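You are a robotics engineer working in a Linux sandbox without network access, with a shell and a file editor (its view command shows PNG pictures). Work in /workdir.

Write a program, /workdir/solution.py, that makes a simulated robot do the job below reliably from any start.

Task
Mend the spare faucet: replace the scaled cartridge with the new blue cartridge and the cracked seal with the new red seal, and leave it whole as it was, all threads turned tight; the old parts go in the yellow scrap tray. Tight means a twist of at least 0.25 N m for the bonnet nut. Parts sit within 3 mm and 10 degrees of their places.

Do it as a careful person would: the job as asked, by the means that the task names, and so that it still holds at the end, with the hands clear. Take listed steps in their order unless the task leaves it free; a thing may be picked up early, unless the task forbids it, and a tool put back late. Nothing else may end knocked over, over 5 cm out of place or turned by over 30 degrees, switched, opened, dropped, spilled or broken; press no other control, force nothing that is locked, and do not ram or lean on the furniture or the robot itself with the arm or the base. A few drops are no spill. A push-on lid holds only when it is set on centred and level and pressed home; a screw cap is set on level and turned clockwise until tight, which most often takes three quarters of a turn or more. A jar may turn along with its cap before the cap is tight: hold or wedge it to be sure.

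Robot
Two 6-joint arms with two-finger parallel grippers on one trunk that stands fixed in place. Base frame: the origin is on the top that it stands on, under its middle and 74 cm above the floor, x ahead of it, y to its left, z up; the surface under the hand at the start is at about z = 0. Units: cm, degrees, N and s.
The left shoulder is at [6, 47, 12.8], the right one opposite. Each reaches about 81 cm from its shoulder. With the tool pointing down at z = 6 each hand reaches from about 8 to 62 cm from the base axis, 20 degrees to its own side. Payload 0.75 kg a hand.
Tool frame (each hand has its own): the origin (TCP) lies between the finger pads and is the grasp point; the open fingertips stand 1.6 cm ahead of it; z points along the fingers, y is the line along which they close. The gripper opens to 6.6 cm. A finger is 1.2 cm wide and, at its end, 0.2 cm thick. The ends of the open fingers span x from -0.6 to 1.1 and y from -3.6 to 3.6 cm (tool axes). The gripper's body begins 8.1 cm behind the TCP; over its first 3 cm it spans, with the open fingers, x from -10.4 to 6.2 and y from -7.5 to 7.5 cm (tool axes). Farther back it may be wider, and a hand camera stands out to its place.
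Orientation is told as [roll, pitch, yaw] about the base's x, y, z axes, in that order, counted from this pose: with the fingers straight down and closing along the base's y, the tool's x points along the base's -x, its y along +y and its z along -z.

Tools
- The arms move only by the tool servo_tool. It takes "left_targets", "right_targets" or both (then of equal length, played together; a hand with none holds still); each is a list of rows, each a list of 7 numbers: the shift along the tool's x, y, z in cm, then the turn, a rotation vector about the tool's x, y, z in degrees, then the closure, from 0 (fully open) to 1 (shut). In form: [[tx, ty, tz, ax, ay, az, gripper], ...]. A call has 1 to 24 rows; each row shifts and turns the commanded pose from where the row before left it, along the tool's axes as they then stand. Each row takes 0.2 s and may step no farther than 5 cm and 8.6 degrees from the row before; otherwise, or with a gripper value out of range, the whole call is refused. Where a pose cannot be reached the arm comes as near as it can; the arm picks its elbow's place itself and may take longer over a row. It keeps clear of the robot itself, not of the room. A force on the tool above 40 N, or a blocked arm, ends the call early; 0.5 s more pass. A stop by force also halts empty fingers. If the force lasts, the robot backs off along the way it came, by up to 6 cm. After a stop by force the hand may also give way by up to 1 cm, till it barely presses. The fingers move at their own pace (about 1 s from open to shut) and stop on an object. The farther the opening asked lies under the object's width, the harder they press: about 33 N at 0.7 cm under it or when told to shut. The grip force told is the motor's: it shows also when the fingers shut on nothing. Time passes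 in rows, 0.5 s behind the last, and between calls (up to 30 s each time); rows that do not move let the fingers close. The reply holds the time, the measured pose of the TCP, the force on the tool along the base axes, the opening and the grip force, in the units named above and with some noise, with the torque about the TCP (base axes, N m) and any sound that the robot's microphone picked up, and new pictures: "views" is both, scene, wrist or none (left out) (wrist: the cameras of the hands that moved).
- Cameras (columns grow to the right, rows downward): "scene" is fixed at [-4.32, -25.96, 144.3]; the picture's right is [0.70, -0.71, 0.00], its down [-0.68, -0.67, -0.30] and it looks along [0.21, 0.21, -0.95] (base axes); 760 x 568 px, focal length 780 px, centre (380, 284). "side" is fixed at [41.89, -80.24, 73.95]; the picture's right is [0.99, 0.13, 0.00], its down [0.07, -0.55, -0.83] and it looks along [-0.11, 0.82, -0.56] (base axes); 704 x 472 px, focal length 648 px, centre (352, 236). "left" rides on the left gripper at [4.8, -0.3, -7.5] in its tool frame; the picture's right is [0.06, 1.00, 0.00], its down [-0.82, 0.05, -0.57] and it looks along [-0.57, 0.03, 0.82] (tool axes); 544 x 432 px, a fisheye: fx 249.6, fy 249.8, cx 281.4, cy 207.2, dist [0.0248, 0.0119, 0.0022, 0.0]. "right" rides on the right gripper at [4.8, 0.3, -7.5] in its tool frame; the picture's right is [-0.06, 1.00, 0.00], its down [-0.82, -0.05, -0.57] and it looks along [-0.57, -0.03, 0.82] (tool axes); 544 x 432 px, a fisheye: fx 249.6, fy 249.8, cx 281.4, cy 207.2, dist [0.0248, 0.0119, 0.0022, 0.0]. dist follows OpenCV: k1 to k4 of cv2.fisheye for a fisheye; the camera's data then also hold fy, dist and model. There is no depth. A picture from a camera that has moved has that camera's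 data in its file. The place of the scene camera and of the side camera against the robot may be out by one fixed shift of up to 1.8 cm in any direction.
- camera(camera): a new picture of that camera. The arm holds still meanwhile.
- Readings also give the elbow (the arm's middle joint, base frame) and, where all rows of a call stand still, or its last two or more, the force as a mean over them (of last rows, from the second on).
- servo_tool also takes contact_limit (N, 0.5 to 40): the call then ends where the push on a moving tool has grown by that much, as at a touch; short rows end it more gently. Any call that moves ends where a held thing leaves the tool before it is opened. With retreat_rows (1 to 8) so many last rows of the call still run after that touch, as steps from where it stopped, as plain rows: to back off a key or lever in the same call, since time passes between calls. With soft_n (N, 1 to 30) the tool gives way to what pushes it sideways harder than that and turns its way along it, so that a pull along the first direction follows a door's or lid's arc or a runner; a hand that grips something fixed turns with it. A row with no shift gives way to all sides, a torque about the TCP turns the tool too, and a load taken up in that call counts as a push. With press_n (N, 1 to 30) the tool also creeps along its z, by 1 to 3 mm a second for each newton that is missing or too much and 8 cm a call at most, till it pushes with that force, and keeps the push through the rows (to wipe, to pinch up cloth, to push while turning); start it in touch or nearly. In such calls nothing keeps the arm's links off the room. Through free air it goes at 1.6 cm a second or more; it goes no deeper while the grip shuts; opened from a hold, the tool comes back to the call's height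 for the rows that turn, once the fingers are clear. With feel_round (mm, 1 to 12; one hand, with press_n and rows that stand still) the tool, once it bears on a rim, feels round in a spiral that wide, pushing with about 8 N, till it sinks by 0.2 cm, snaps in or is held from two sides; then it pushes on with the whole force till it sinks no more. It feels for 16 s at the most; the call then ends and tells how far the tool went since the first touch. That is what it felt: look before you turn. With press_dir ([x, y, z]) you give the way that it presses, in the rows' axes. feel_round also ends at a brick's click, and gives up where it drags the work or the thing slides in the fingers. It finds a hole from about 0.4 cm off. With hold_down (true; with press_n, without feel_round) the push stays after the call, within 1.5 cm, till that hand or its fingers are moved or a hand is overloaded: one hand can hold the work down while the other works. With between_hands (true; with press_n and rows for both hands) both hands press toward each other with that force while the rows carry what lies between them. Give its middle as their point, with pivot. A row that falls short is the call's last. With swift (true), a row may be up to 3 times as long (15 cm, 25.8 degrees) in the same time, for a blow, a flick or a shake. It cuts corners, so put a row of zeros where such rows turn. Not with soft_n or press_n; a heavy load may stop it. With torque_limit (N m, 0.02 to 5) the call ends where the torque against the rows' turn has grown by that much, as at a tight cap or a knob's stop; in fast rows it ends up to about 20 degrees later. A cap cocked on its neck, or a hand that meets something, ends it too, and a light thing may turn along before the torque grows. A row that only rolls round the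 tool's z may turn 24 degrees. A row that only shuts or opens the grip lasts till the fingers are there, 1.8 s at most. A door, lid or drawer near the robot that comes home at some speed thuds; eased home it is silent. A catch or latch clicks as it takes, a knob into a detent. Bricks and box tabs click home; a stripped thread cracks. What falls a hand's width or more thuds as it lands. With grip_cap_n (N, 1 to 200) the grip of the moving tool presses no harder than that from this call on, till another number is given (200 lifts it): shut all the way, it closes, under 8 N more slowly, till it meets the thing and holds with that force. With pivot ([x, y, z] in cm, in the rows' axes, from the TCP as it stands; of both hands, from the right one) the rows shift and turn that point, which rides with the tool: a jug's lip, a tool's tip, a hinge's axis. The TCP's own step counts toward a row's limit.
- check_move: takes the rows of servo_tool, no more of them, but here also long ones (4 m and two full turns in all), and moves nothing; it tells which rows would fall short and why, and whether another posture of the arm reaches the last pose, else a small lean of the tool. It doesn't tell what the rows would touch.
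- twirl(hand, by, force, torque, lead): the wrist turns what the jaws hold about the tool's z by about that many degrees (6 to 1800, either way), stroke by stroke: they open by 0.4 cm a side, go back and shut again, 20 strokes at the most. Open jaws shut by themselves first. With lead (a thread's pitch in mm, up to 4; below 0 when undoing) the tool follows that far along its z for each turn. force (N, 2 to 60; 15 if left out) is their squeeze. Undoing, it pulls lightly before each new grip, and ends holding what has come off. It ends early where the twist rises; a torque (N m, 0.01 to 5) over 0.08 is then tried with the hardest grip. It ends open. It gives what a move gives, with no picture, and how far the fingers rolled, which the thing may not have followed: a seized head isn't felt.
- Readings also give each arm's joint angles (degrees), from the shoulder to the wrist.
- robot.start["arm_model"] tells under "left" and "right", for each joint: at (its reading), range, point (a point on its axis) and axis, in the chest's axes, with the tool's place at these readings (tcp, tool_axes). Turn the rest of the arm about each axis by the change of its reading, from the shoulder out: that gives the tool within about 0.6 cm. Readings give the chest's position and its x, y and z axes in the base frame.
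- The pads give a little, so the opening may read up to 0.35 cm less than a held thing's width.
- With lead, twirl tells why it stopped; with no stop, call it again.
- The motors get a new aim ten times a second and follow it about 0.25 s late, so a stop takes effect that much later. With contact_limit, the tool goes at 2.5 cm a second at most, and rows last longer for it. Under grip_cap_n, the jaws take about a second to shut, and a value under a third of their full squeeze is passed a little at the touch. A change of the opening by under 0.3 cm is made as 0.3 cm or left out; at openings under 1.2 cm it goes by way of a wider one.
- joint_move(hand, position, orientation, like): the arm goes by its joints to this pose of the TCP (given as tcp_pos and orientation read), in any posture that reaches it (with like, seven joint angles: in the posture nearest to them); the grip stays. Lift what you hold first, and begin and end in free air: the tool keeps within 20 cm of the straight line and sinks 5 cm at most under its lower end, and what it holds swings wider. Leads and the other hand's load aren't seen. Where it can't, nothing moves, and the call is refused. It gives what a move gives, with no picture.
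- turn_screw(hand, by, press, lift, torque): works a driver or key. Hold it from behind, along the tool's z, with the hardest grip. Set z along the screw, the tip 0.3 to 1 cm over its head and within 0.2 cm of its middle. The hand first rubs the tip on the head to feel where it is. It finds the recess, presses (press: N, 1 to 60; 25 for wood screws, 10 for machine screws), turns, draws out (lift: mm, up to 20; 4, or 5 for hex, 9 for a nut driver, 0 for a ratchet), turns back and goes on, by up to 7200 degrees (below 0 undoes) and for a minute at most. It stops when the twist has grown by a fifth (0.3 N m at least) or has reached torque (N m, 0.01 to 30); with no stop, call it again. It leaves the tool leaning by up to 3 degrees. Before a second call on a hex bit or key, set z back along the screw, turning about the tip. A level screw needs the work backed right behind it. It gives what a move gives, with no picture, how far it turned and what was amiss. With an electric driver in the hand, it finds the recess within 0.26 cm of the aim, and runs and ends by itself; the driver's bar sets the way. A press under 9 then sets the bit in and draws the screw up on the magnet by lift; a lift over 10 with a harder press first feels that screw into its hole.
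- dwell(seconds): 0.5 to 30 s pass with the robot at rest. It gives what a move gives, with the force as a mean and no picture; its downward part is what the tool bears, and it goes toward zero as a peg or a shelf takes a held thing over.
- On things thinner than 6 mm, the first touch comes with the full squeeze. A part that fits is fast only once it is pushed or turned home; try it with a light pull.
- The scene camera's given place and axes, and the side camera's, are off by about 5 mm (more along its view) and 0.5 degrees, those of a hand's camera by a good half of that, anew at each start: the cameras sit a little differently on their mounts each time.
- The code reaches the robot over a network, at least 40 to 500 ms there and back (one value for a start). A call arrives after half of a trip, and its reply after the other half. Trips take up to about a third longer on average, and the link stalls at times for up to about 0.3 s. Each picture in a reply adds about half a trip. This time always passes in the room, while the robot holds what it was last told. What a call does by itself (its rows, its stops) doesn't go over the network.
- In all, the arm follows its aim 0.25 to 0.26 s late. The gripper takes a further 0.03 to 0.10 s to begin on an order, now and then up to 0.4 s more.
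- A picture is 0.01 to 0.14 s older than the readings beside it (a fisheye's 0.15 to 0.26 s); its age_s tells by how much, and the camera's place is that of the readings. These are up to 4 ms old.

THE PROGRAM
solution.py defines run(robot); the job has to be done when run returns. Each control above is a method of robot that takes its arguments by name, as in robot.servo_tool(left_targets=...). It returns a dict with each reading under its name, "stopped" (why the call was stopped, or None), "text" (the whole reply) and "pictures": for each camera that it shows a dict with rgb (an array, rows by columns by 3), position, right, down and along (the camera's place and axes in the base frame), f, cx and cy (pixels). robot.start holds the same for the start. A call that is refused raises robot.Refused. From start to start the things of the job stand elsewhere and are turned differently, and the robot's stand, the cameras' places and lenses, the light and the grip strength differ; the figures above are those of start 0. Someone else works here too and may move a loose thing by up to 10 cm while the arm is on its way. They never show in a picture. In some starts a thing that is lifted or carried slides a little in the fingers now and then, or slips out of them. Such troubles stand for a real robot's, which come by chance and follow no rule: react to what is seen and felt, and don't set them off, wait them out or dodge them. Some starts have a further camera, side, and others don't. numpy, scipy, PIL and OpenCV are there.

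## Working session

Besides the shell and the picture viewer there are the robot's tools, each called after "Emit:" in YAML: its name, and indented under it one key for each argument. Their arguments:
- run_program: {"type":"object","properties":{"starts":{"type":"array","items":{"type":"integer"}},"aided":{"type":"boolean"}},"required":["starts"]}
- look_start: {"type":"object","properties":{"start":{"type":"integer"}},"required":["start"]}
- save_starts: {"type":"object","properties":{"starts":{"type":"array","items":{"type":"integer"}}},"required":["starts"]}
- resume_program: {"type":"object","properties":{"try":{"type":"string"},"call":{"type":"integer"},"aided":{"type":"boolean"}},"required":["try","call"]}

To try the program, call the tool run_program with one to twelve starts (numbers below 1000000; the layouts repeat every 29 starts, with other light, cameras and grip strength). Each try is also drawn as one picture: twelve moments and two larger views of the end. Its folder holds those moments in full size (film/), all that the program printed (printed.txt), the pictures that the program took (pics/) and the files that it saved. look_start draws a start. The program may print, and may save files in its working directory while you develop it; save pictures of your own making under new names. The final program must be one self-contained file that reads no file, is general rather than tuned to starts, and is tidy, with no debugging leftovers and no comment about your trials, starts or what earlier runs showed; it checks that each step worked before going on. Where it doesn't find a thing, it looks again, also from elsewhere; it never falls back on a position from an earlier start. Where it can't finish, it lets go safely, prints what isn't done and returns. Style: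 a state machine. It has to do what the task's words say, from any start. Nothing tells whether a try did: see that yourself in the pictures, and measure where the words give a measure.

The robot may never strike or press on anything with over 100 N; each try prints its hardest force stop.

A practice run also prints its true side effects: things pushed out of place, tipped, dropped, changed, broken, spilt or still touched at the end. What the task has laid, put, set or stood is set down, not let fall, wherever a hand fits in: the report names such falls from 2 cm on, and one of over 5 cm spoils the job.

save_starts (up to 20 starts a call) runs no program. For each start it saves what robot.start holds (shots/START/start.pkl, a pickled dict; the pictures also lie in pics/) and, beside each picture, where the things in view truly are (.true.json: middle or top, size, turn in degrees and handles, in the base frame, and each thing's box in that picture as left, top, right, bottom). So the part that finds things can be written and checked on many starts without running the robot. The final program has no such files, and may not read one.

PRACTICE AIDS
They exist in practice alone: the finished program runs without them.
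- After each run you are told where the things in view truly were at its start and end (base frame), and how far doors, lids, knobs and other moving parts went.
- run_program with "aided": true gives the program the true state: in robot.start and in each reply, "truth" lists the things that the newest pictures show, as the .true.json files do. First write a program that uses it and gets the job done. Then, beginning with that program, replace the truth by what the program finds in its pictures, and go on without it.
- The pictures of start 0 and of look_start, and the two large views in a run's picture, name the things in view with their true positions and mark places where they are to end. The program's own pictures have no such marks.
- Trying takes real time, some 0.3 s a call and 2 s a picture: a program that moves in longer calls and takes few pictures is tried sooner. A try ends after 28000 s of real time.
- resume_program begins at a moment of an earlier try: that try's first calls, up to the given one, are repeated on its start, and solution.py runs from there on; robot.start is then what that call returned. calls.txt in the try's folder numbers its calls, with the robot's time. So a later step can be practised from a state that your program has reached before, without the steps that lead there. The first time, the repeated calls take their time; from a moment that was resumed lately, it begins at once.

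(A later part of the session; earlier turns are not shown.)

Emit:
run_program:
  starts: [338,341,344,340,334,347,326,330,342,324,337,345]
  aided: true

```text
start 338: the program ran to its end; ended at 689 s after 420 calls; force stops 0; side effects: none; picture: runs/023_start338/film.png
truly, at the start (base frame, cm): new blue cartridge middle [35.1, -12.1, 4.7], turned 123.0 degrees; new red seal middle [25.5, -24.0, 1.9], turned 90.0 degrees; faucet dome middle [29.5, 0.0, 12.0], turned -90.0 degrees; spare faucet lever middle [26.3, 0.0, 15.8], turned -90.0 degrees; scaled cartridge middle [29.7, 0.0, 12.2], turned -90.0 degrees; yellow scrap tray inside top [37.5, 20.5, 1.3], turned 90.0 degrees; spare faucet body middle [28.0, 0.0, 6.1], turned -90.0 degrees; faucet parts board middle [31.5, 0.0, 1.2], turned -90.0 degrees; yellow scrap tray middle [37.5, 20.5, 2.2], turned -90.0 degrees; faucet leaflet middle [58.0, -2.0, 13.3], turned -89.0 degrees; dental floss pack middle [35.5, 42.0, 1.2], turned -98.0 degrees
truly, at the end (base frame, cm): new blue cartridge middle [29.7, 0.1, 12.2], turned -88.0 degrees; new red seal middle [29.5, 0.1, 12.5], turned 91.0 degrees; faucet dome middle [29.5, 0.0, 12.0], turned -89.0 degrees; spare faucet lever middle [26.4, -0.1, 15.8], turned -87.0 degrees; scaled cartridge middle [36.8, 23.1, 5.1], turned -40.0 degrees; cracked seal middle [39.0, 18.9, 1.5], turned -71.0 degrees; yellow scrap tray inside top [37.5, 20.5, 1.3], turned 90.0 degrees; dental floss pack middle [35.5, 42.0, 1.2], turned -98.0 degrees; blue t-shirt middle [28.3, -60.6, 3.2], its own corners (two of the hem, then the upper outer ends) [[20.4, -61.0, 0.1], [27.6, -60.2, 0.1], [33.2, -70.4, 0.1], [22.8, -52.9, 0.1]], the middle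 of its top edge [36.7, -62.9, 0.5], 21% lying open; yellow scrap tray middle [37.5, 20.5, 2.2], turned -90.0 degrees
take the lever off: the lever slipped from the hand
take the lever off: the lever has slid in the fingers
take the lever off: the lever has slid in the fingers
take the dome off: the dome does not come down on its spot
take the dome off: the dome has slid in the fingers
take the dome off: the dome does not come down on its spot
take the dome off: the dome has slid in the fingers
The faucet is mended.

start 341: the program ran to its end; ended at 1001 s after 477 calls; force stops 1, the hardest at 60 N; side effects: fc lever is still touched; picture: runs/023_start341/film.png
truly, at the start (base frame, cm): new blue cartridge middle [22.4, -11.3, 4.7], turned 150.0 degrees; new red seal middle [25.5, -24.0, 1.9], turned 90.0 degrees; faucet dome middle [29.5, 0.0, 12.0], turned -90.0 degrees; spare faucet lever middle [26.3, 0.0, 15.8], turned -90.0 degrees; yellow scrap tray inside top [37.5, 20.5, 1.3], turned 90.0 degrees; spare faucet body middle [28.0, 0.0, 6.1], turned -90.0 degrees; faucet parts board middle [31.5, 0.0, 1.2], turned -90.0 degrees; yellow scrap tray middle [37.5, 20.5, 2.2], turned -90.0 degrees; faucet leaflet middle [56.9, -1.7, 13.3], turned -88.0 degrees; dental floss pack middle [35.5, 42.0, 1.2], turned -98.0 degrees
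truly, at the end (base frame, cm): new blue cartridge middle [29.7, 0.0, 12.2], turned -89.0 degrees; new red seal middle [29.5, 0.0, 12.5], turned 93.0 degrees; faucet dome middle [29.5, 0.0, 12.0], turned -89.0 degrees; spare faucet lever middle [26.0, -0.1, 17.4], turned -90.0 degrees; scaled cartridge middle [36.3, 16.9, 5.1], turned -45.0 degrees; cracked seal middle [39.1, 19.8, 1.5], turned -69.0 degrees; yellow scrap tray inside top [37.6, 20.5, 1.3], turned 90.0 degrees; spare faucet body middle [28.0, 0.0, 6.1], turned -90.0 degrees; faucet parts board middle [31.5, 0.0, 1.2], turned -90.0 degrees; yellow scrap tray middle [37.6, 20.5, 2.2], turned -90.0 degrees; faucet leaflet middle [56.9, -1.7, 13.3], turned -88.0 degrees; blue t-shirt middle [28.3, -60.6, 3.2], its own corners (two of the hem, then the upper outer ends) [[20.4, -61.0, 0.1], [27.6, -60.2, 0.1], [33.3, -70.4, 0.1], [22.8, -52.9, 0.1]], the middle of its top edge [36.7, -62.8, 0.5], 21% lying open
put the lever on: the lever slipped from the hand
put the lever on: the left hand cannot get at the lever
put the lever on: the right hand cannot get at the lever
put the lever on: the left hand was held up on its way
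^^^^^^^^^^^
  File "solution.py", line 2262, in send
    if self.reply["t"] > 1000: raise RuntimeError("time cap")
                               ^^^^^^^^^^^^^^^^^^^^^^^^^^^^^^
RuntimeError: time cap

start 344: the program ran to its end; ended at 560 s after 366 calls; force stops 0; side effects: none; picture: runs/023_start344/film.png
truly, at the start (base frame, cm): new blue cartridge middle [39.2, -17.6, 4.7], turned -70.0 degrees; new red seal middle [30.5, -19.0, 1.9], turned 90.0 degrees; faucet dome middle [34.5, 5.0, 12.0], turned -90.0 degrees; spare faucet lever middle [31.3, 5.0, 15.8], turned -90.0 degrees; yellow scrap tray inside top [42.5, 25.5, 1.3], turned 90.0 degrees; spare faucet body middle [33.0, 5.0, 6.1], turned -90.0 degrees; yellow scrap tray middle [42.5, 25.5, 2.2], turned -90.0 degrees; faucet parts board middle [36.5, 5.0, 1.2], turned -90.0 degrees; faucet leaflet middle [63.7, 8.6, 13.3], turned -88.0 degrees; dental floss pack middle [40.5, 47.0, 1.2], turned -98.0 degrees
truly, at the end (base frame, cm): new blue cartridge middle [34.6, 5.0, 12.2], turned -89.0 degrees; new red seal middle [34.5, 5.0, 12.5], turned 88.0 degrees; faucet dome middle [34.5, 5.0, 12.0], turned -98.0 degrees; spare faucet lever middle [31.4, 4.9, 15.8], turned -89.0 degrees; scaled cartridge middle [41.2, 29.0, 5.1], turned -27.0 degrees; cracked seal middle [43.9, 25.0, 1.5], turned -60.0 degrees; yellow scrap tray inside top [42.5, 25.5, 1.3], turned 90.0 degrees; blue t-shirt middle [33.3, -55.6, 3.2], its own corners (two of the hem, then the upper outer ends) [[25.4, -56.0, 0.1], [32.6, -55.2, 0.1], [38.3, -65.4, 0.1], [27.8, -47.9, 0.1]], the middle of its top edge [41.7, -57.8, 0.5], 21% lying open; dental floss pack middle [40.5, 47.0, 1.2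], turned -98.0 degrees; yellow scrap tray middle [42.5, 25.5, 2.2], turned -90.0 degrees; spare faucet body middle [33.0, 5.0, 6.1], turned -90.0 degrees
take the dome off: the dome slipped from the hand
The faucet is mended.

start 340: the program ran to its end; ended at 599 s after 340 calls; force stops 0; side effects: fc old cartridge was dropped, not set down; picture: runs/023_start340/film.png
truly, at the start (base frame, cm): new blue cartridge middle [36.8, -41.1, 3.8], turned 76.0 degrees; new red seal middle [30.5, -29.0, 1.9], turned 90.0 degrees; faucet dome middle [34.5, -5.0, 12.0], turned -90.0 degrees; spare faucet lever middle [31.4, -5.0, 15.8], turned -90.0 degrees; yellow scrap tray inside top [42.5, 15.5, 1.3], turned 90.0 degrees; dental floss pack middle [40.5, 37.0, 1.2], turned -98.0 degrees; spare faucet body middle [33.0, -5.0, 6.1], turned -90.0 degrees; faucet parts board middle [36.5, -5.0, 1.2], turned -90.0 degrees; yellow scrap tray middle [42.5, 15.5, 2.2], turned -90.0 degrees
truly, at the end (base frame, cm): new blue cartridge middle [36.8, -41.1, 3.8], turned 76.0 degrees; new red seal middle [30.5, -29.0, 1.9], turned 90.0 degrees; bonnet nut middle [37.8, -30.3, 2.3], turned 65.0 degrees; faucet dome middle [30.2, -17.6, 3.0], turned -96.0 degrees; spare faucet lever middle [41.3, -22.3, 1.7], turned -55.0 degrees; scaled cartridge middle [35.1, 3.5, 4.5], turned 83.0 degrees; cracked seal middle [43.8, 16.1, 1.5], turned -10.0 degrees; yellow scrap tray inside top [42.5, 15.5, 1.3], turned 90.0 degrees; dental floss pack middle [40.5, 37.0, 1.2], turned -98.0 degrees; blue t-shirt middle [33.3, -65.6, 3.2], its own corners (two of the hem, then the upper outer ends) [[25.4, -66.0, 0.1], [32.6, -65.2, 0.1], [38.3, -75.4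, 0.1], [27.8, -57.9, 0.1]], the middle of its top edge [41.7, -67.8, 0.5], 21% lying open; yellow scrap tray middle [42.5, 15.5, 2.2], turned -90.0 degrees; spare faucet body middle [33.0, -5.0, 6.1], turned -90.0 degrees
scrap the scaled cartridge: the scaled cartridge slipped from the hand
scrap the scaled cartridge: the left hand does not find the scaled cartridge
scrap the scaled cartridge: the right hand does not find the scaled cartridge
scrap the scaled cartridge: the left hand does not find the scaled cartridge
scrap the scaled cartridge: the right hand does not find the scaled cartridge
scrap the scaled cartridge: the left hand does not find the scaled cartridge
scrap the scaled cartridge: the right hand does not find the scaled cartridge
scrap the scaled cartridge: the left hand does not find the scaled cartridge
scrap the scaled cartridge: the right hand does not find the scaled cartridge
scrap the scaled cartridge: the left hand does not find the scaled cartridge
Not done: scrap the scaled cartridge; fit the new cartridge; fit the new seal; put the nut on; tighten the nut; put the dome on; put the lever on; check the work

start 334: the program ran to its end; ended at 571 s after 367 calls; force stops 0; side effects: none; picture: runs/023_start334/film.png
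truly, at the start (base frame, cm): new blue cartridge middle [30.8, -1.7, 4.7], turned 66.0 degrees; new red seal middle [30.5, -14.0, 1.9], turned 90.0 degrees; faucet dome middle [34.5, 10.0, 12.0], turned -90.0 degrees; spare faucet lever middle [31.3, 10.0, 15.8], turned -90.0 degrees; scaled cartridge middle [34.7, 10.0, 12.2], turned -90.0 degrees; yellow scrap tray inside top [42.5, 30.5, 1.3], turned 90.0 degrees; blue t-shirt middle [33.3, -50.6, 3.2], its own corners (two of the hem, then the upper outer ends) [[25.4, -51.0, 0.1], [32.6, -50.2, 0.1], [38.2, -60.4, 0.1], [27.8, -42.9, 0.1]], the middle of its top edge [41.7, -52.9, 0.5], 21% lying open; yellow scrap tray middle [42.5, 30.5, 2.2], turned -90.0 degrees; spare faucet body middle [33.0, 10.0, 6.1], turned -90.0 degrees; faucet parts board middle [36.5, 10.0, 1.2], turned -90.0 degrees; dental floss pack middle [40.5, 52.0, 1.2], turned -98.0 degrees; faucet leaflet middle [64.6, 9.2, 13.3], turned -90.0 degrees
truly, at the end (base frame, cm): new blue cartridge middle [34.7, 10.0, 12.2], turned -89.0 degrees; new red seal middle [34.5, 10.1, 12.5], turned 87.0 degrees; faucet dome middle [34.5, 10.0, 12.0], turned -95.0 degrees; spare faucet lever middle [31.3, 10.0, 15.8], turned -89.0 degrees; scaled cartridge middle [40.9, 26.8, 5.1], turned -29.0 degrees; cracked seal middle [43.8, 30.4, 1.5], turned -57.0 degrees; yellow scrap tray inside top [42.5, 30.5, 1.3], turned 90.0 degrees; blue t-shirt middle [33.3, -50.6, 3.2], its own corners (two of the hem, then the upper outer ends) [[25.4, -51.0, 0.1], [32.6, -50.2, 0.1], [38.2, -60.4, 0.1], [27.8, -42.9, 0.1]], the middle of its top edge [41.7, -52.9, 0.5], 21% lying open; dental floss pack middle [40.5, 52.0, 1.2], turned -98.0 degrees;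 yellow scrap tray middle [42.5, 30.5, 2.2], turned -90.0 degrees; spare faucet body middle [33.0, 10.0, 6.1], turned -90.0 degrees; faucet parts board middle [36.5, 10.0, 1.2], turned -90.0 degrees
fit the new cartridge: the new cartridge slipped from the hand
The faucet is mended.

start 347: the simulator could not run this start; take another

start 326: the program ran to its end; ended at 562 s after 361 calls; force stops 0; side effects: none; picture: runs/023_start326/film.png
truly, at the start (base frame, cm): new blue cartridge middle [29.4, -8.2, 4.7], turned -144.0 degrees; new red seal middle [30.5, -19.0, 1.9], turned 90.0 degrees; faucet dome middle [34.5, 5.0, 12.0], turned -90.0 degrees; spare faucet lever middle [31.3, 5.0, 15.8], turned -90.0 degrees; yellow scrap tray inside top [42.5, 25.5, 1.3], turned 90.0 degrees; spare faucet body middle [33.0, 5.0, 6.1], turned -90.0 degrees; faucet parts board middle [36.5, 5.0, 1.2], turned -90.0 degrees; yellow scrap tray middle [42.5, 25.5, 2.2], turned -90.0 degrees; faucet leaflet middle [62.4, 6.3, 13.3], turned -92.0 degrees; dental floss pack middle [40.5, 47.0, 1.2], turned -98.0 degrees
truly, at the end (base frame, cm): new blue cartridge middle [34.6, 4.9, 12.2], turned -89.0 degrees; new red seal middle [34.5, 5.0, 12.5], turned 89.0 degrees; faucet dome middle [34.5, 5.0, 12.0], turned -87.0 degrees; spare faucet lever middle [31.4, 5.0, 15.8], turned -90.0 degrees; scaled cartridge middle [41.0, 29.2, 5.1], turned -28.0 degrees; cracked seal middle [42.9, 25.2, 1.5], turned -61.0 degrees; yellow scrap tray inside top [42.5, 25.5, 1.3], turned 90.0 degrees; blue t-shirt middle [33.3, -55.6, 3.2], its own corners (two of the hem, then the upper outer ends) [[25.4, -56.0, 0.1], [32.6, -55.2, 0.1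], [38.2, -65.4, 0.1], [27.8, -47.9, 0.1]], the middle of its top edge [41.7, -57.9, 0.5], 21% lying open; dental floss pack middle [40.5, 47.0, 1.2], turned -98.0 degrees; yellow scrap tray middle [42.5, 25.5, 2.2], turned -90.0 degrees; spare faucet body middle [33.0, 5.0, 6.1], turned -90.0 degrees
scrap the cracked seal: the cracked seal slipped from the hand
The faucet is mended.

start 330: the program ran to its end; ended at 151 s after 74 calls; force stops 0; side effects: fc nut is still touched; picture: runs/023_start330/film.png
truly, at the start (base frame, cm): new blue cartridge middle [34.0, -15.8, 4.7], turned 82.0 degrees; new red seal middle [25.5, -24.0, 1.9], turned 90.0 degrees; faucet dome middle [29.5, 0.0, 12.0], turned -90.0 degrees; spare faucet lever middle [26.3, 0.0, 15.8], turned -90.0 degrees; yellow scrap tray inside top [37.5, 20.5, 1.3], turned 90.0 degrees; spare faucet body middle [28.0, 0.0, 6.1], turned -90.0 degrees; yellow scrap tray middle [37.5, 20.5, 2.2], turned -90.0 degrees; faucet parts board middle [31.5, 0.0, 1.2], turned -90.0 degrees; faucet leaflet middle [58.8, 2.4, 13.3], turned -93.0 degrees; dental floss pack middle [35.5, 42.0, 1.2], turned -98.0 degrees
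truly, at the end (base frame, cm): new blue cartridge middle [34.0, -15.8, 4.7], turned 82.0 degrees; new red seal middle [25.5, -24.0, 1.9], turned 90.0 degrees; bonnet nut middle [29.5, 0.0, 12.3], turned 86.0 degrees; faucet dome middle [28.2, 25.0, 3.0], turned -41.0 degrees; spare faucet lever middle [24.9, 14.6, 1.7], turned -151.0 degrees; scaled cartridge middle [29.7, 0.0, 12.3], turned -90.0 degrees; cracked seal middle [29.5, 0.0, 12.5], turned -90.0 degrees; yellow scrap tray inside top [37.5, 20.5, 1.3], turned 90.0 degrees; spare faucet body middle [28.0, 0.0, 6.1], turned -90.0 degrees; faucet parts board middle [31.5, 0.0, 1.2], turned -90.0 degrees; yellow scrap tray middle [37.5, 20.5, 2.2], turned -90.0 degrees; faucet leaflet middle [58.8, 2.4, 13.3], turned -93.0 degrees; blue t-shirt middle [28.3, -60.6, 3.2], its own corners (two of the hem, then the upper outer ends) [[20.4, -61.0, 0.1], [27.6, -60.2, 0.1], [33.2, -70.4, 0.1], [22.8, -52.9, 0.1]], the middle of its top edge [36.7, -62.9, 0.5], 21% lying open; dental floss pack middle [35.5, 42.0, 1.2], turned -98.0 degrees
p, look=True)
  File "solution.py", line 852, in move
    return self.look(self.reply["pictures"][self.side]) if look else None
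                     ~~~~~~~~~~~~~~~~~~~~~~^^^^^^^^^^^
KeyError: 'left'

start 342: the program ran to its end; ended at 600 s after 332 calls; force stops 0; side effects: none; picture: runs/023_start342/film.png
truly, at the start (base frame, cm): new blue cartridge middle [23.3, -27.9, 4.7], turned -116.0 degrees; new red seal middle [30.5, -34.0, 1.9], turned 90.0 degrees; faucet dome middle [34.5, -10.0, 12.0], turned -90.0 degrees; spare faucet lever middle [31.3, -10.0, 15.8], turned -90.0 degrees; scaled cartridge middle [34.7, -10.0, 12.2], turned -90.0 degrees; yellow scrap tray inside top [42.5, 10.5, 1.3], turned 90.0 degrees; spare faucet body middle [33.0, -10.0, 6.1], turned -90.0 degrees; faucet parts board middle [36.5, -10.0, 1.2], turned -90.0 degrees; dental floss pack middle [40.5, 32.0, 1.2], turned -98.0 degrees
truly, at the end (base frame, cm): new blue cartridge middle [34.8, -9.8, 12.2], turned -89.0 degrees; new red seal middle [34.6, -9.8, 12.5], turned 86.0 degrees; faucet dome middle [34.6, -9.9, 12.0], turned -94.0 degrees; spare faucet lever middle [31.5, -10.0, 15.8], turned -89.0 degrees; scaled cartridge middle [40.9, 13.8, 5.1], turned -44.0 degrees; cracked seal middle [43.9, 9.9, 1.5], turned -73.0 degrees; yellow scrap tray inside top [42.6, 10.5, 1.3], turned 90.0 degrees; dental floss pack middle [40.5, 32.0, 1.2], turned -98.0 degrees; blue t-shirt middle [33.3, -70.6, 3.2], its own corners (two of the hem, then the upper outer ends) [[25.4, -71.0, 0.1], [32.6, -70.2, 0.1], [38.2, -80.4, 0.1], [27.8, -62.9, 0.1]], the middle of its top edge [41.7, -72.9, 0.5], 21% lying open; spare faucet body middle [33.1, -9.9, 6.1], turned -90.0 degrees; faucet parts board middle [36.5, -9.9, 1.2], turned -90.0 degrees; yellow scrap tray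 middle [42.6, 10.5, 2.2], turned -90.0 degrees
put the nut on: the bonnet nut slipped from the hand
The faucet is mended.

start 324: the program ran to its end; ended at 822 s after 449 calls; force stops 0; side effects: none; picture: runs/023_start324/film.png
truly, at the start (base frame, cm): new blue cartridge middle [41.7, -16.8, 4.7], turned -55.0 degrees; new red seal middle [30.5, -24.0, 1.9], turned 90.0 degrees; faucet dome middle [34.5, 0.0, 12.0], turned -90.0 degrees; spare faucet lever middle [31.3, 0.0, 15.8], turned -90.0 degrees; scaled cartridge middle [34.7, 0.0, 12.2], turned -90.0 degrees; yellow scrap tray inside top [42.5, 20.5, 1.3], turned 90.0 degrees; spare faucet body middle [33.0, 0.0, 6.1], turned -90.0 degrees; faucet parts board middle [36.5, 0.0, 1.2], turned -90.0 degrees; yellow scrap tray middle [42.5, 20.5, 2.2], turned -90.0 degrees; faucet leaflet middle [63.0, 2.4, 13.3], turned -89.0 degrees
truly, at the end (base frame, cm): new blue cartridge middle [34.7, 0.0, 12.2], turned -89.0 degrees; faucet dome middle [34.5, 0.0, 12.0], turned -88.0 degrees; spare faucet lever middle [31.4, 0.0, 15.8], turned -89.0 degrees; scaled cartridge middle [44.9, 24.0, 5.1], turned -31.0 degrees; cracked seal middle [42.3, 20.7, 1.5], turned -4.0 degrees; yellow scrap tray inside top [42.6, 20.4, 1.3], turned 90.0 degrees; dental floss pack middle [40.5, 42.0, 1.2], turned -98.0 degrees; blue t-shirt middle [33.3, -60.6, 3.2], its own corners (two of the hem, then the upper outer ends) [[25.4, -61.0, 0.1], [32.6, -60.2, 0.1], [38.3, -70.4, 0.1], [27.8, -52.9, 0.1]], the middle of its top edge [41.7, -62.8, 0.5], 21% lying open; yellow scrap tray middle [42.6, 20.4, 2.2], turned -90.0 degrees
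take the lever off: the lever slipped from the hand
scrap the cracked seal: the cracked seal slipped from the hand
The faucet is mended.

start 337: the program ran to its end; ended at 705 s after 472 calls; force stops 0; side effects: none; picture: runs/023_start337/film.png
truly, at the start (base frame, cm): new blue cartridge middle [17.5, -23.2, 1.6], turned -91.0 degrees; new red seal middle [30.5, -24.0, 1.9], turned 90.0 degrees; faucet dome middle [34.5, 0.0, 12.0], turned -90.0 degrees; spare faucet lever middle [31.3, 0.0, 15.8], turned -90.0 degrees; yellow scrap tray inside top [42.5, 20.5, 1.3], turned 90.0 degrees; spare faucet body middle [33.0, 0.0, 6.1], turned -90.0 degrees; faucet parts board middle [36.5, 0.0, 1.2], turned -90.0 degrees; yellow scrap tray middle [42.5, 20.5, 2.2], turned -90.0 degrees; faucet leaflet middle [64.6, -0.8, 13.3], turned -89.0 degrees
truly, at the end (base frame, cm): new blue cartridge middle [34.8, 0.2, 12.2], turned -89.0 degrees; new red seal middle [34.6, 0.2, 12.5], turned 59.0 degrees; faucet dome middle [34.6, 0.2, 12.0], turned -89.0 degrees; spare faucet lever middle [31.4, 0.0, 15.8], turned -88.0 degrees; scaled cartridge middle [40.9, 24.3, 5.1], turned -33.0 degrees; cracked seal middle [43.8, 20.0, 1.5], turned -65.0 degrees; yellow scrap tray inside top [42.5, 20.5, 1.3], turned 90.0 degrees; dental floss pack middle [40.5, 42.0, 1.2], turned -98.0 degrees; blue t-shirt middle [33.3, -60.6, 3.2], its own corners (two of the hem, then the upper outer ends) [[25.4, -61.0, 0.1], [32.6, -60.2, 0.1], [38.3, -70.4, 0.1], [27.8, -52.9, 0.1]], the middle of its top edge [41.7, -62.8, 0.5], 21% lying open; yellow scrap tray middle [42.5, 20.5, 2.2], turned -90.0 degrees
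fit the new seal: the new seal slipped from the hand
fit the new seal: the new seal slipped from the hand
fit the new seal: the new seal slipped from the hand
fit the new seal: the new seal slipped from the hand
fit the new seal: the new seal slipped from the hand
fit the new seal: the new seal slipped from the hand
fit the new seal: the new seal slipped from the hand
The faucet is mended.

start 345: the program ran to its end; ended at 592 s after 385 calls; force stops 0; side effects: none; picture: runs/023_start345/film.png
truly, at the start (base frame, cm): new blue cartridge middle [8.5, -22.9, 3.8], turned -62.0 degrees; new red seal middle [25.5, -24.0, 1.9], turned 90.0 degrees; faucet dome middle [29.5, 0.0, 12.0], turned -90.0 degrees; spare faucet lever middle [26.3, 0.0, 15.8], turned -90.0 degrees; yellow scrap tray inside top [37.5, 20.5, 1.3], turned 90.0 degrees; spare faucet body middle [28.0, 0.0, 6.1], turned -90.0 degrees; faucet parts board middle [31.5, 0.0, 1.2], turned -90.0 degrees; yellow scrap tray middle [37.5, 20.5, 2.2], turned -90.0 degrees; faucet leaflet middle [58.6, -0.8, 13.3], turned -88.0 degrees
truly, at the end (base frame, cm): new blue cartridge middle [29.6, 0.0, 12.2], turned -90.0 degrees; new red seal middle [29.5, 0.0, 12.5], turned 90.0 degrees; faucet dome middle [29.5, 0.1, 12.0], turned -87.0 degrees; spare faucet lever middle [26.4, 0.0, 15.8], turned -90.0 degrees; scaled cartridge middle [36.7, 23.1, 5.1], turned -40.0 degrees; cracked seal middle [38.8, 18.6, 1.5], turned -70.0 degrees; yellow scrap tray inside top [37.5, 20.5, 1.3], turned 90.0 degrees; dental floss pack middle [35.5, 42.0, 1.2], turned -98.0 degrees; blue t-shirt middle [28.3, -60.6, 3.2], its own corners (two of the hem, then the upper outer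 ends) [[20.4, -61.0, 0.1], [27.6, -60.2, 0.1], [33.3, -70.4, 0.1], [22.8, -52.9, 0.1]], the middle of its top edge [36.7, -62.8, 0.5], 21% lying open; yellow scrap tray middle [37.5, 20.5, 2.2], turned -90.0 degrees
scrap the scaled cartridge: the scaled cartridge slipped from the hand
The faucet is mended.
```

```bash
cd /workdir; cat sec.sh; grep -n "FELL\|TROUBLE\|SEARCH\|^==" runs/023_start340/dbg.txt | sed -n '/FELL/,$p' | cut -c1-200 | head -70
```

```text
sec () 
{ 
    awk -v s="$2" -v n="$3" '/^######/{on=($2==s && (n==0 || $3==n))} on' runs/$1/dbg.txt | grep -v "marks\|check \|mount" | cut -c1-${4:-190}
}
213:FELL ('scaled cartridge', 'scrap_cartridge', 'long', 0.2) [ 1.05  3.36 19.87] 0.0
214:TROUBLE scrap_cartridge the scaled cartridge slipped from the hand
216:== find scaled cartridge t 207.7 #132 l [ 1.05  3.36 19.9 ] h-82 l26 w 2.2 F [3.7, -5.8, -1.5] 0.05
220:  SEARCH scaled cartridge 4 1 0.16 [-0.59 -1.43 12.79] 23/92 1 T [0.75 8.48 0.4 ] 173/157
224:  SEARCH scaled cartridge 4 1 0.23 [0.87 7.19 5.83] -249/67 1 T [0.75 8.48 0.4 ] 173/157
228:  SEARCH scaled cartridge 18 1 0.17 [-1.96  4.27  5.2 ] 22/90 0 T [0.75 8.48 0.4 ] 173/157
232:  SEARCH scaled cartridge 18 1 0.28 [0.45 9.05 2.87] 64/0 0 T [0.75 8.48 0.4 ] 173/157
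236:  SEARCH scaled cartridge 18 1 0.21 [10.24 22.07  2.7 ] -265/90 0 T [0.75 8.48 0.4 ] 173/157
240:  SEARCH scaled cartridge 18 1 0.11 [-9.21 20.87  2.38] -236/90 0 T [0.75 8.48 0.4 ] 173/157
244:  SEARCH scaled cartridge 18 1 0.08 [ 1.18 41.18  2.41] -117/111 1 T [0.75 8.48 0.4 ] 173/157
248:  SEARCH scaled cartridge 18 1 0.21 [ 8.1  47.83  1.53] 78/90 0 T [0.75 8.48 0.4 ] 173/157
252:  SEARCH scaled cartridge 18 1 0.20 [-29.61   3.99   3.51] 44/124 1 T [0.75 8.48 0.4 ] 173/157
256:  SEARCH scaled cartridge 18 1 0.16 [17.74 21.2   2.28] 71/69 1 T [0.75 8.48 0.4 ] 173/157
260:  SEARCH scaled cartridge 18 1 0.18 [14.06 -6.53  2.42] -250/90 0 T(old) [0.75 8.48 0.4 ] 173/157
261:TROUBLE scrap_cartridge the left hand does not find the scaled cartridge
263:== find scaled cartridge t 148.1 #154 r [-10.13 -37.68  25.96] h0 l0 w 5.97 F [0.3, 0.6, -5.5] -0.01
267:  SEARCH scaled cartridge 4 1 0.16 [-0.72  1.52 13.57] 88/66 1 T [0.75 8.48 0.4 ] 173/157
271:  SEARCH scaled cartridge 4 1 0.19 [0.77 7.25 5.66] 75/0 0 T [0.75 8.48 0.4 ] 173/157
275:  SEARCH scaled cartridge 18 1 0.20 [-2.46  6.23  5.67] 31/0 0 T [0.75 8.48 0.4 ] 173/157
279:  SEARCH scaled cartridge 18 1 0.14 [7.03 3.62 5.19] 88/90 0 T [0.75 8.48 0.4 ] 173/157
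283:  SEARCH scaled cartridge 18 1 0.16 [ -1.01 -24.13   2.39] -84/90 0 T(old) [0.75 8.48 0.4 ] 173/157
287:  SEARCH scaled cartridge 18 1 0.17 [ -6.83 -27.43   2.38] -100/90 0 T [0.75 8.48 0.4 ] 173/157
291:  SEARCH scaled cartridge 18 1 0.12 [ -4.77 -49.5    1.51] -199/90 0 T(old) [0.75 8.48 0.4 ] 173/157
295:  SEARCH scaled cartridge 18 1 0.15 [  5.42 -52.74   1.52] -171/90 0 T [0.75 8.48 0.4 ] 173/157
299:  SEARCH scaled cartridge 18 1 0.15 [-29.67   3.1    3.95] -74/127 1 T [0.75 8.48 0.4 ] 173/157
303:  SEARCH scaled cartridge 18 1 0.22 [16.56 -9.05  1.52] -99/90 0 T [0.75 8.48 0.4 ] 173/157
307:  SEARCH scaled cartridge 18 1 0.20 [0.81 7.36 5.2 ] -146/90 0 T [0.75 8.48 0.4 ] 173/157
308:TROUBLE scrap_cartridge the right hand does not find the scaled cartridge
310:== find scaled cartridge t 247.8 #176 l [-10.11  46.73  25.65] h0 l1 w 6.6 F [4.4, -0.8, 3.8] 0.0
314:  SEARCH scaled cartridge 4 1 0.12 [-0.51 -1.77 12.79] 16/90 1 T [0.75 8.48 0.4 ] 173/157
318:  SEARCH scaled cartridge 4 1 0.16 [-2.04  4.74  5.18] -176/90 0 T [0.75 8.48 0.4 ] 173/157
322:  SEARCH scaled cartridge 18 1 0.34 [12.48 17.54  4.12] -229/125 1 T [0.75 8.48 0.4 ] 173/157
326:  SEARCH scaled cartridge 4 1 0.24 [14.94 16.44  2.38] -267/90 0 T [0.75 8.48 0.4 ] 173/157
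330:  SEARCH scaled cartridge 18 1 0.17 [-0.89 10.73  2.87] 22/0 0 T [0.75 8.48 0.4 ] 173/157
334:  SEARCH scaled cartridge 18 1 0.28 [17.34 22.37  1.77] -166/92 1 T [0.75 8.48 0.4 ] 173/157
338:  SEARCH scaled cartridge 18 1 0.10 [-9.21 21.26  2.38] -247/90 0 T [0.75 8.48 0.4 ] 173/157
342:  SEARCH scaled cartridge 18 1 0.07 [-13.23  41.62   2.01] -2/0 0 T [0.75 8.48 0.4 ] 173/157
346:  SEARCH scaled cartridge 18 1 0.25 [ 5.66 48.13  1.52] 87/90 0 T [0.75 8.48 0.4 ] 173/157
350:  SEARCH scaled cartridge 18 1 0.14 [-13.92   5.55   1.52] -225/90 0 T [0.75 8.48 0.4 ] 173/157
354:  SEARCH scaled cartridge 18 1 0.17 [17.13 13.51  3.9 ] -105/129 1 T [0.75 8.48 0.4 ] 173/157
358:  SEARCH scaled cartridge 18 1 0.14 [13.34 -2.64  2.4 ] -246/90 0 T [0.75 8.48 0.4 ] 173/157
359:TROUBLE scrap_cartridge the left hand does not find the scaled cartridge
361:== find scaled cartridge t 290.8 #200 r [-10.4  -38.18  26.28] h0 l1 w 6.58 F [5.3, 1.2, 3.8] -0.03
365:  SEARCH scaled cartridge 4 1 0.15 [-2.57 -1.78 11.81] 1/73 1 T [0.75 8.48 0.4 ] 173/157
369:  SEARCH scaled cartridge 4 1 0.21 [0.81 7.24 5.65] 42/0 0 T [0.75 8.48 0.4 ] 173/157
373:  SEARCH scaled cartridge 18 1 0.17 [0.2  7.23 5.18] -225/90 0 T [0.75 8.48 0.4 ] 173/157
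377:  SEARCH scaled cartridge 18 1 0.14 [6.77 4.92 6.16] 66/40 1 T [0.75 8.48 0.4 ] 173/157
381:  SEARCH scaled cartridge 18 1 0.11 [ -1.32 -24.29   2.39] -85/90 0 T(old) [0.75 8.48 0.4 ] 173/157
385:  SEARCH scaled cartridge 18 1 0.08 [ -6.29 -26.33   2.88] 32/0 0 T [0.75 8.48 0.4 ] 173/157
389:  SEARCH scaled cartridge 18 1 0.17 [ -4.39 -49.48   1.51] -203/90 0 T(old) [0.75 8.48 0.4 ] 173/157
393:  SEARCH scaled cartridge 18 1 0.12 [  5.55 -52.79   1.51] -172/90 0 T [0.75 8.48 0.4 ] 173/157
397:  SEARCH scaled cartridge 18 1 0.21 [-30.41   4.93   2.89] -68/115 1 T [0.75 8.48 0.4 ] 173/157
401:  SEARCH scaled cartridge 18 1 0.20 [16.58 -9.77  1.49] -101/99 1 T [0.75 8.48 0.4 ] 173/157
405:  SEARCH scaled cartridge 18 1 0.15 [-0.12  7.04  5.69] -2/0 0 T [0.75 8.48 0.4 ] 173/157
406:TROUBLE scrap_cartridge the right hand does not find the scaled cartridge
408:== find scaled cartridge t 336.6 #222 l [-9.4  47.1  26.19] h0 l1 w 6.6 F [5.3, -1.1, 3.6] 0.0
412:  SEARCH scaled cartridge 4 1 0.20 [ 2.29  0.15 13.39] 73/25 1 T [0.75 8.48 0.4 ] 173/157
416:  SEARCH scaled cartridge 4 1 0.20 [0.47 6.85 5.19] 16/90 0 T [0.75 8.48 0.4 ] 173/157
420:  SEARCH scaled cartridge 18 1 0.21 [0.58 9.16 2.85] 45/0 0 T [0.75 8.48 0.4 ] 173/157
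424:  SEARCH scaled cartridge 18 1 0.23 [0.55 9.21 2.85] 54/0 0 T [0.75 8.48 0.4 ] 173/157
428:  SEARCH scaled cartridge 18 1 0.31 [17.47 22.24  1.54] -164/90 0 T [0.75 8.48 0.4 ] 173/157
432:  SEARCH scaled cartridge 4 1 0.29 [16.42 22.76  3.43] -200/122 1 T [0.75 8.48 0.4 ] 173/157
436:  SEARCH scaled cartridge 4 2 0.28 [18.5  22.36  1.53] -177/90 0 T [0.75 8.48 0.4 ] 173/157
440:  SEARCH scaled cartridge 18 1 0.12 [-4.57 24.33  2.38] -254/90 0 T [0.75 8.48 0.4 ] 173/157
444:  SEARCH scaled cartridge 18 1 0.29 [ 1.61 43.92  1.51] -258/90 0 T [0.75 8.48 0.4 ] 173/157
448:  SEARCH scaled cartridge 18 1 0.14 [ 6.09 36.47  2.01] -1/0 0 T [0.75 8.48 0.4 ] 173/157
452:  SEARCH scaled cartridge 18 1 0.21 [-29.26   3.96   3.92] 41/124 1 T [0.75 8.48 0.4 ] 173/157
456:  SEARCH scaled cartridge 18 1 0.18 [17.53 13.77  2.03] 74/0 0 T [0.75 8.48 0.4 ] 173/157
460:  SEARCH scaled cartridge 18 1 0.15 [13.87 -5.24  2.37] -249/90 0 T [0.75 8.48 0.4 ] 173/157
461:TROUBLE scrap_cartridge the left hand does not find the scaled cartridge
```

```bash
cd /workdir; grep -n "FELL\|TROUBLE\|SEARCH\|^==\|held new seal\|####\|TEXT" runs/023_start337/dbg.txt | sed -n '/FELL/,$p' | cut -c1-220 | head -120
```

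```text
364:FELL ('new seal', 'fit_seal', 'long', 0.7) [ -1.7  -10.59  19.41] 0.0
365:TROUBLE fit_seal the new seal slipped from the hand
366:###### fit_seal 2 t 322.3 #221
367:== find new seal t 323.7 #222 r [ -1.69 -10.59  19.41] h58 l19 w 4.37 F [-1.6, -3.2, -0.6] 0.0
371:  SEARCH new seal 4 1 0.61 [ -1.8  -10.53   1.1 ] -4/0 0 T [ -1.8 -10.4   0.9] 176/0
382:== seized new seal t 337.6 #232 r [ -1.55 -10.49   2.89] h88 l20 w 2.11 F [-1.7, -2.0, 7.2] -0.02
383:TROUBLE fit_seal the new seal slipped from the hand
384:###### fit_seal 3 t 340.5 #234
385:== find new seal t 340.5 #234 r [ -1.74 -10.61   5.98] h88 l19 w 2.4 F [1.1, 1.5, -6.2] -0.12
389:  SEARCH new seal 4 1 0.60 [ -1.67 -10.46   1.12] -2/0 0 T [ -1.7 -10.3   0.9] 178/0
400:== seized new seal t 356.0 #244 r [ -1.41 -10.42   2.81] h88 l20 w 2.17 F [1.6, -0.1, 7.8] 0.04
401:TROUBLE fit_seal the new seal slipped from the hand
402:###### fit_seal 4 t 356.9 #245
403:== find new seal t 356.9 #245 r [ -1.51 -10.43   2.81] h88 l20 w 2.49 F [-1.1, -2.4, 9.0] -0.07
407:  SEARCH new seal 4 1 0.54 [ -1.48 -10.42   1.1 ] 2/1 0 T [ -1.5 -10.3   0.9] 178/0
419:== seized new seal t 373.4 #256 r [ -1.42 -10.38   2.81] h89 l21 w 2.19 F [-1.9, -3.6, 5.8] -0.04
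420:TROUBLE fit_seal the new seal slipped from the hand
421:###### fit_seal 5 t 374.3 #257
422:== find new seal t 374.3 #257 r [ -1.55 -10.35   2.81] h88 l21 w 2.53 F [-1.9, -1.8, 7.7] -0.07
426:  SEARCH new seal 4 1 0.59 [ -1.49 -10.4    1.09] -0/0 0 T [ -1.5 -10.3   0.9] 178/0
436:== seized new seal t 389.5 #266 r [ -1.19 -10.34   2.81] h88 l20 w 2.15 F [-1.4, -2.8, 10.6] 0.13
437:TROUBLE fit_seal the new seal slipped from the hand
438:###### fit_seal 6 t 390.8 #267
439:== find new seal t 390.8 #267 r [ -1.38 -10.33   2.81] h88 l20 w 2.53 F [-2.9, -3.4, 11.9] -0.03
443:  SEARCH new seal 4 1 0.53 [ -1.33 -10.27   1.09] -0/0 0 T [ -1.4 -10.2   0.9] 178/0
453:== seized new seal t 404.7 #276 r [ -1.11 -10.33   2.83] h88 l20 w 2.35 F [-0.9, -1.2, 9.0] 0.03
454:TROUBLE fit_seal the new seal slipped from the hand
455:###### fit_seal 7 t 406.0 #277
456:== find new seal t 406.0 #277 r [ -1.16 -10.31   2.82] h89 l20 w 2.53 F [-2.7, -2.1, 7.8] -0.05
460:  SEARCH new seal 4 1 0.58 [ -1.13 -10.29   1.09] -1/0 0 T [ -1.1 -10.2   0.9] 178/0
470:== seized new seal t 420.4 #286 r [ -0.92 -10.23   2.87] h88 l20 w 2.48 F [2.8, 0.5, 11.4] 0.19
471:TROUBLE fit_seal the new seal slipped from the hand
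472:###### fit_seal 8 t 423.1 #288
473:== find new seal t 423.1 #288 r [-0.69 -9.9   6.86] h88 l20 w 2.58 F [1.7, 2.1, -5.9] -0.09
477:  SEARCH new seal 4 1 0.61 [-0.62 -9.91  1.09] -3/0 0 T [-0.6 -9.8  0.9] 178/0
487:== seized new seal t 438.0 #297 r [-0.56 -9.73  2.84] h88 l20 w 2.06 F [2.4, 1.2, 7.0] 0.12
488:  held new seal 0.58 [-0.24 -9.69  4.38] tilt 0.3 slid [-0.04 -0.02  0.01] T [-0.2 -9.5  4.3] 179/0
490:  held new seal 0.60 [-2.41 -3.4  17.12] tilt 0.2 slid [-0.    0.    0.02] T [-2.4 -3.2 17. ] 149/0
495:  held new seal 0.63 [ 0.09 -0.05 17.26] tilt 0.3 slid [-0.01 -0.    0.02] T [ 0.1  0.1 17.2] 149/0
499:  held new seal 0.55 [ 0.22  0.14 14.41] tilt 0.1 slid [ 0.    0.   -0.01] T [ 0.1  0.3 14.3] 149/0
508:  held new seal 0.66 [-0.05  0.06 13.84] tilt 0.5 slid [ 0.    0.01 -0.01] T [-0.1  0.2 13.7] 149/1
516:  held new seal 0.58 [ 0.03 -0.06 13.75] tilt 0.8 slid [ 0. -0. -0.] T [ 0.   0.1 13.7] 149/1
523:  held new seal 0.63 [-0.01 -0.05 13.74] tilt 0.8 slid [ 0.  0. -0.] T [ 0.   0.2 13.8] 149/1
531:== hooked [-0.06 -0.02 13.35] t 457.1 #316 r [ 0.11  0.2  15.22] h58 l19 w 2.88 F [-4.0, -7.0, -0.7] -0.03
532:== lowered [-0.06 -0.02 13.35] t 457.1 #316 r [ 0.11  0.2  15.22] h58 l19 w 2.88 F [-4.0, -7.0, -0.7] -0.03
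536:###### nut_on 1 t 459.6 #318
545:== seized bonnet nut t 472.2 #325 l [10.45  9.94  3.34] h-103 l20 w 4.39 F [-10.8, 8.3, -0.4] 0.17
581:== nodded bonnet nut t 489.3 #339 l [-0.01  0.04 13.35] h-58 l19 w 4.39 F [-3.7, 6.7, 5.3] -0.05
583:== sunk bonnet nut t 491.5 #341 l [-0.02  0.05 13.36] h-58 l20 w 4.38 F [6.1, -7.7, 0.4] 0.08
588:###### tighten_nut 1 t 494.8 #344
597:== regripped t 503.6 #350 l [ 0.04  0.09 12.69] h43 l0 w 4.42 F [9.1, -12.4, 0.5] 0.0
604:== regripped t 516.2 #356 l [-0.04  0.09 12.82] h43 l0 w 4.42 F [-9.4, 15.7, -0.6] 0.04
611:== regripped t 528.0 #361 l [ 0.02  0.14 12.62] h44 l0 w 4.42 F [-5.0, 9.5, -1.6] 0.03
617:== regripped t 538.9 #365 l [ 0.03  0.16 12.56] h43 l0 w 4.42 F [-9.5, 14.1, -5.2] 0.04
624:== regripped t 550.8 #370 l [-0.08  0.12 12.77] h43 l0 w 4.42 F [6.9, -10.7, 0.6] 0.03
631:== regripped t 562.5 #375 l [ 0.02  0.17 12.36] h43 l1 w 4.42 F [5.0, -7.1, 5.7] -0.02
638:== regripped t 574.8 #381 l [-0.    0.17 12.65] h43 l0 w 4.42 F [8.1, -14.3, 3.7] 0.04
644:== regripped t 585.8 #385 l [ 0.02  0.2  12.77] h43 l0 w 4.42 F [10.0, -15.0, 4.2] -0.01
645:   TEXT #386 ['stopped in row 19 (left hand): the torque grew by the amount asked; the commanded pose is now the measured one']
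646:== stop t 590.4 #386 l [-0.04  0.21 12.74] h-109 l0 w 4.3 F [2.0, -2.3, 1.8] -0.45
652:== regripped t 594.9 #389 l [ 0.01  0.23 12.72] h-60 l0 w 4.42 F [-0.9, 1.2, 0.2] 0.01
653:   TEXT #390 ['stopped in row 4 (left hand): the torque grew by the amount asked; the commanded pose is now the measured one']
654:== tight t 596.3 #390 l [ 0.01  0.24 12.72] h-61 l0 w 4.42 F [-0.2, 0.2, 0.0] -0.09
655:###### dome_on 1 t 599.6 #393
665:== seized dome t 607.8 #399 l [-1.59 25.3   4.13] h-7 l19 w 5.19 F [-2.3, 3.7, 1.7] -0.08
697:== nodded dome t 623.8 #412 l [ 0.17  0.08 15.61] h-58 l18 w 5.19 F [-2.1, 4.3, 1.3] -0.01
702:== sunk dome t 630.0 #417 l [ 0.12  0.07 13.39] h-58 l20 w 5.19 F [4.6, -5.3, -2.1] -0.05
717:   TEXT #429 ['heard: snap']
718:== tamped dome 28 t 644.6 #429 l [ 0.53 -0.72 15.26] h-58 l1 w 2.88 F [3.7, -4.5, 34.5] 0.1
719:== unloaded t 646.8 #430 l [ 0.24 -0.57 24.04] h-59 l16 w 2.9 F [12.1, -19.2, 8.6] -0.04
723:###### lever_on 1 t 648.2 #431
731:== seized lever t 654.9 #436 l [-4.11 11.73  3.26] h-84 l31 w 2.71 F [-4.5, 5.0, 1.9] -0.15
766:== nodded lever t 669.6 #448 l [-0.09 -0.02 18.06] h0 l19 w 2.71 F [-7.2, 15.5, 0.5] -0.06
767:   TEXT #449 ["stopped in row 3 (left hand): the force on the tool changed by as much as was asked; the commanded pose now lies on the row's line, as far along as the tool got"]
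769:== sunk lever t 672.2 #450 l [-0.15  0.11 18.06] h0 l20 w 2.71 F [-0.1, 1.0, -1.2] -0.03
774:== pressed {'force': 8} t 674.4 #452 l [-0.15  0.11 18.04] h0 l20 w 2.7 F [3.3, -8.5, 10.8] 0.09
779:   TEXT #454 ['the left tool went since the first touch: [0.39, 0.11, -1.37]', 'stopped in row 7 (left hand): it sank and bears again, or is held from two sides; the commanded pose is now the measured one']
780:== pressed {'force': 12, 'feel_round': 4} t 679.5 #454 l [ 0.26  0.24 16.71] h-1 l21 w 2.67 F [2.6, -7.1, 5.8] -0.02
795:   TEXT #465 ['heard: snap']
796:== tamped lever 28 t 694.7 #465 l [ 0.46 -0.42 18.71] h-58 l6 w 1.27 F [3.1, -5.1, 34.8] 0.02
797:== unloaded t 696.8 #466 l [ 0.12 -0.02 27.12] h-58 l20 w 1.27 F [11.0, -18.9, 8.6] -0.02
801:###### check 1 t 698.2 #467
```

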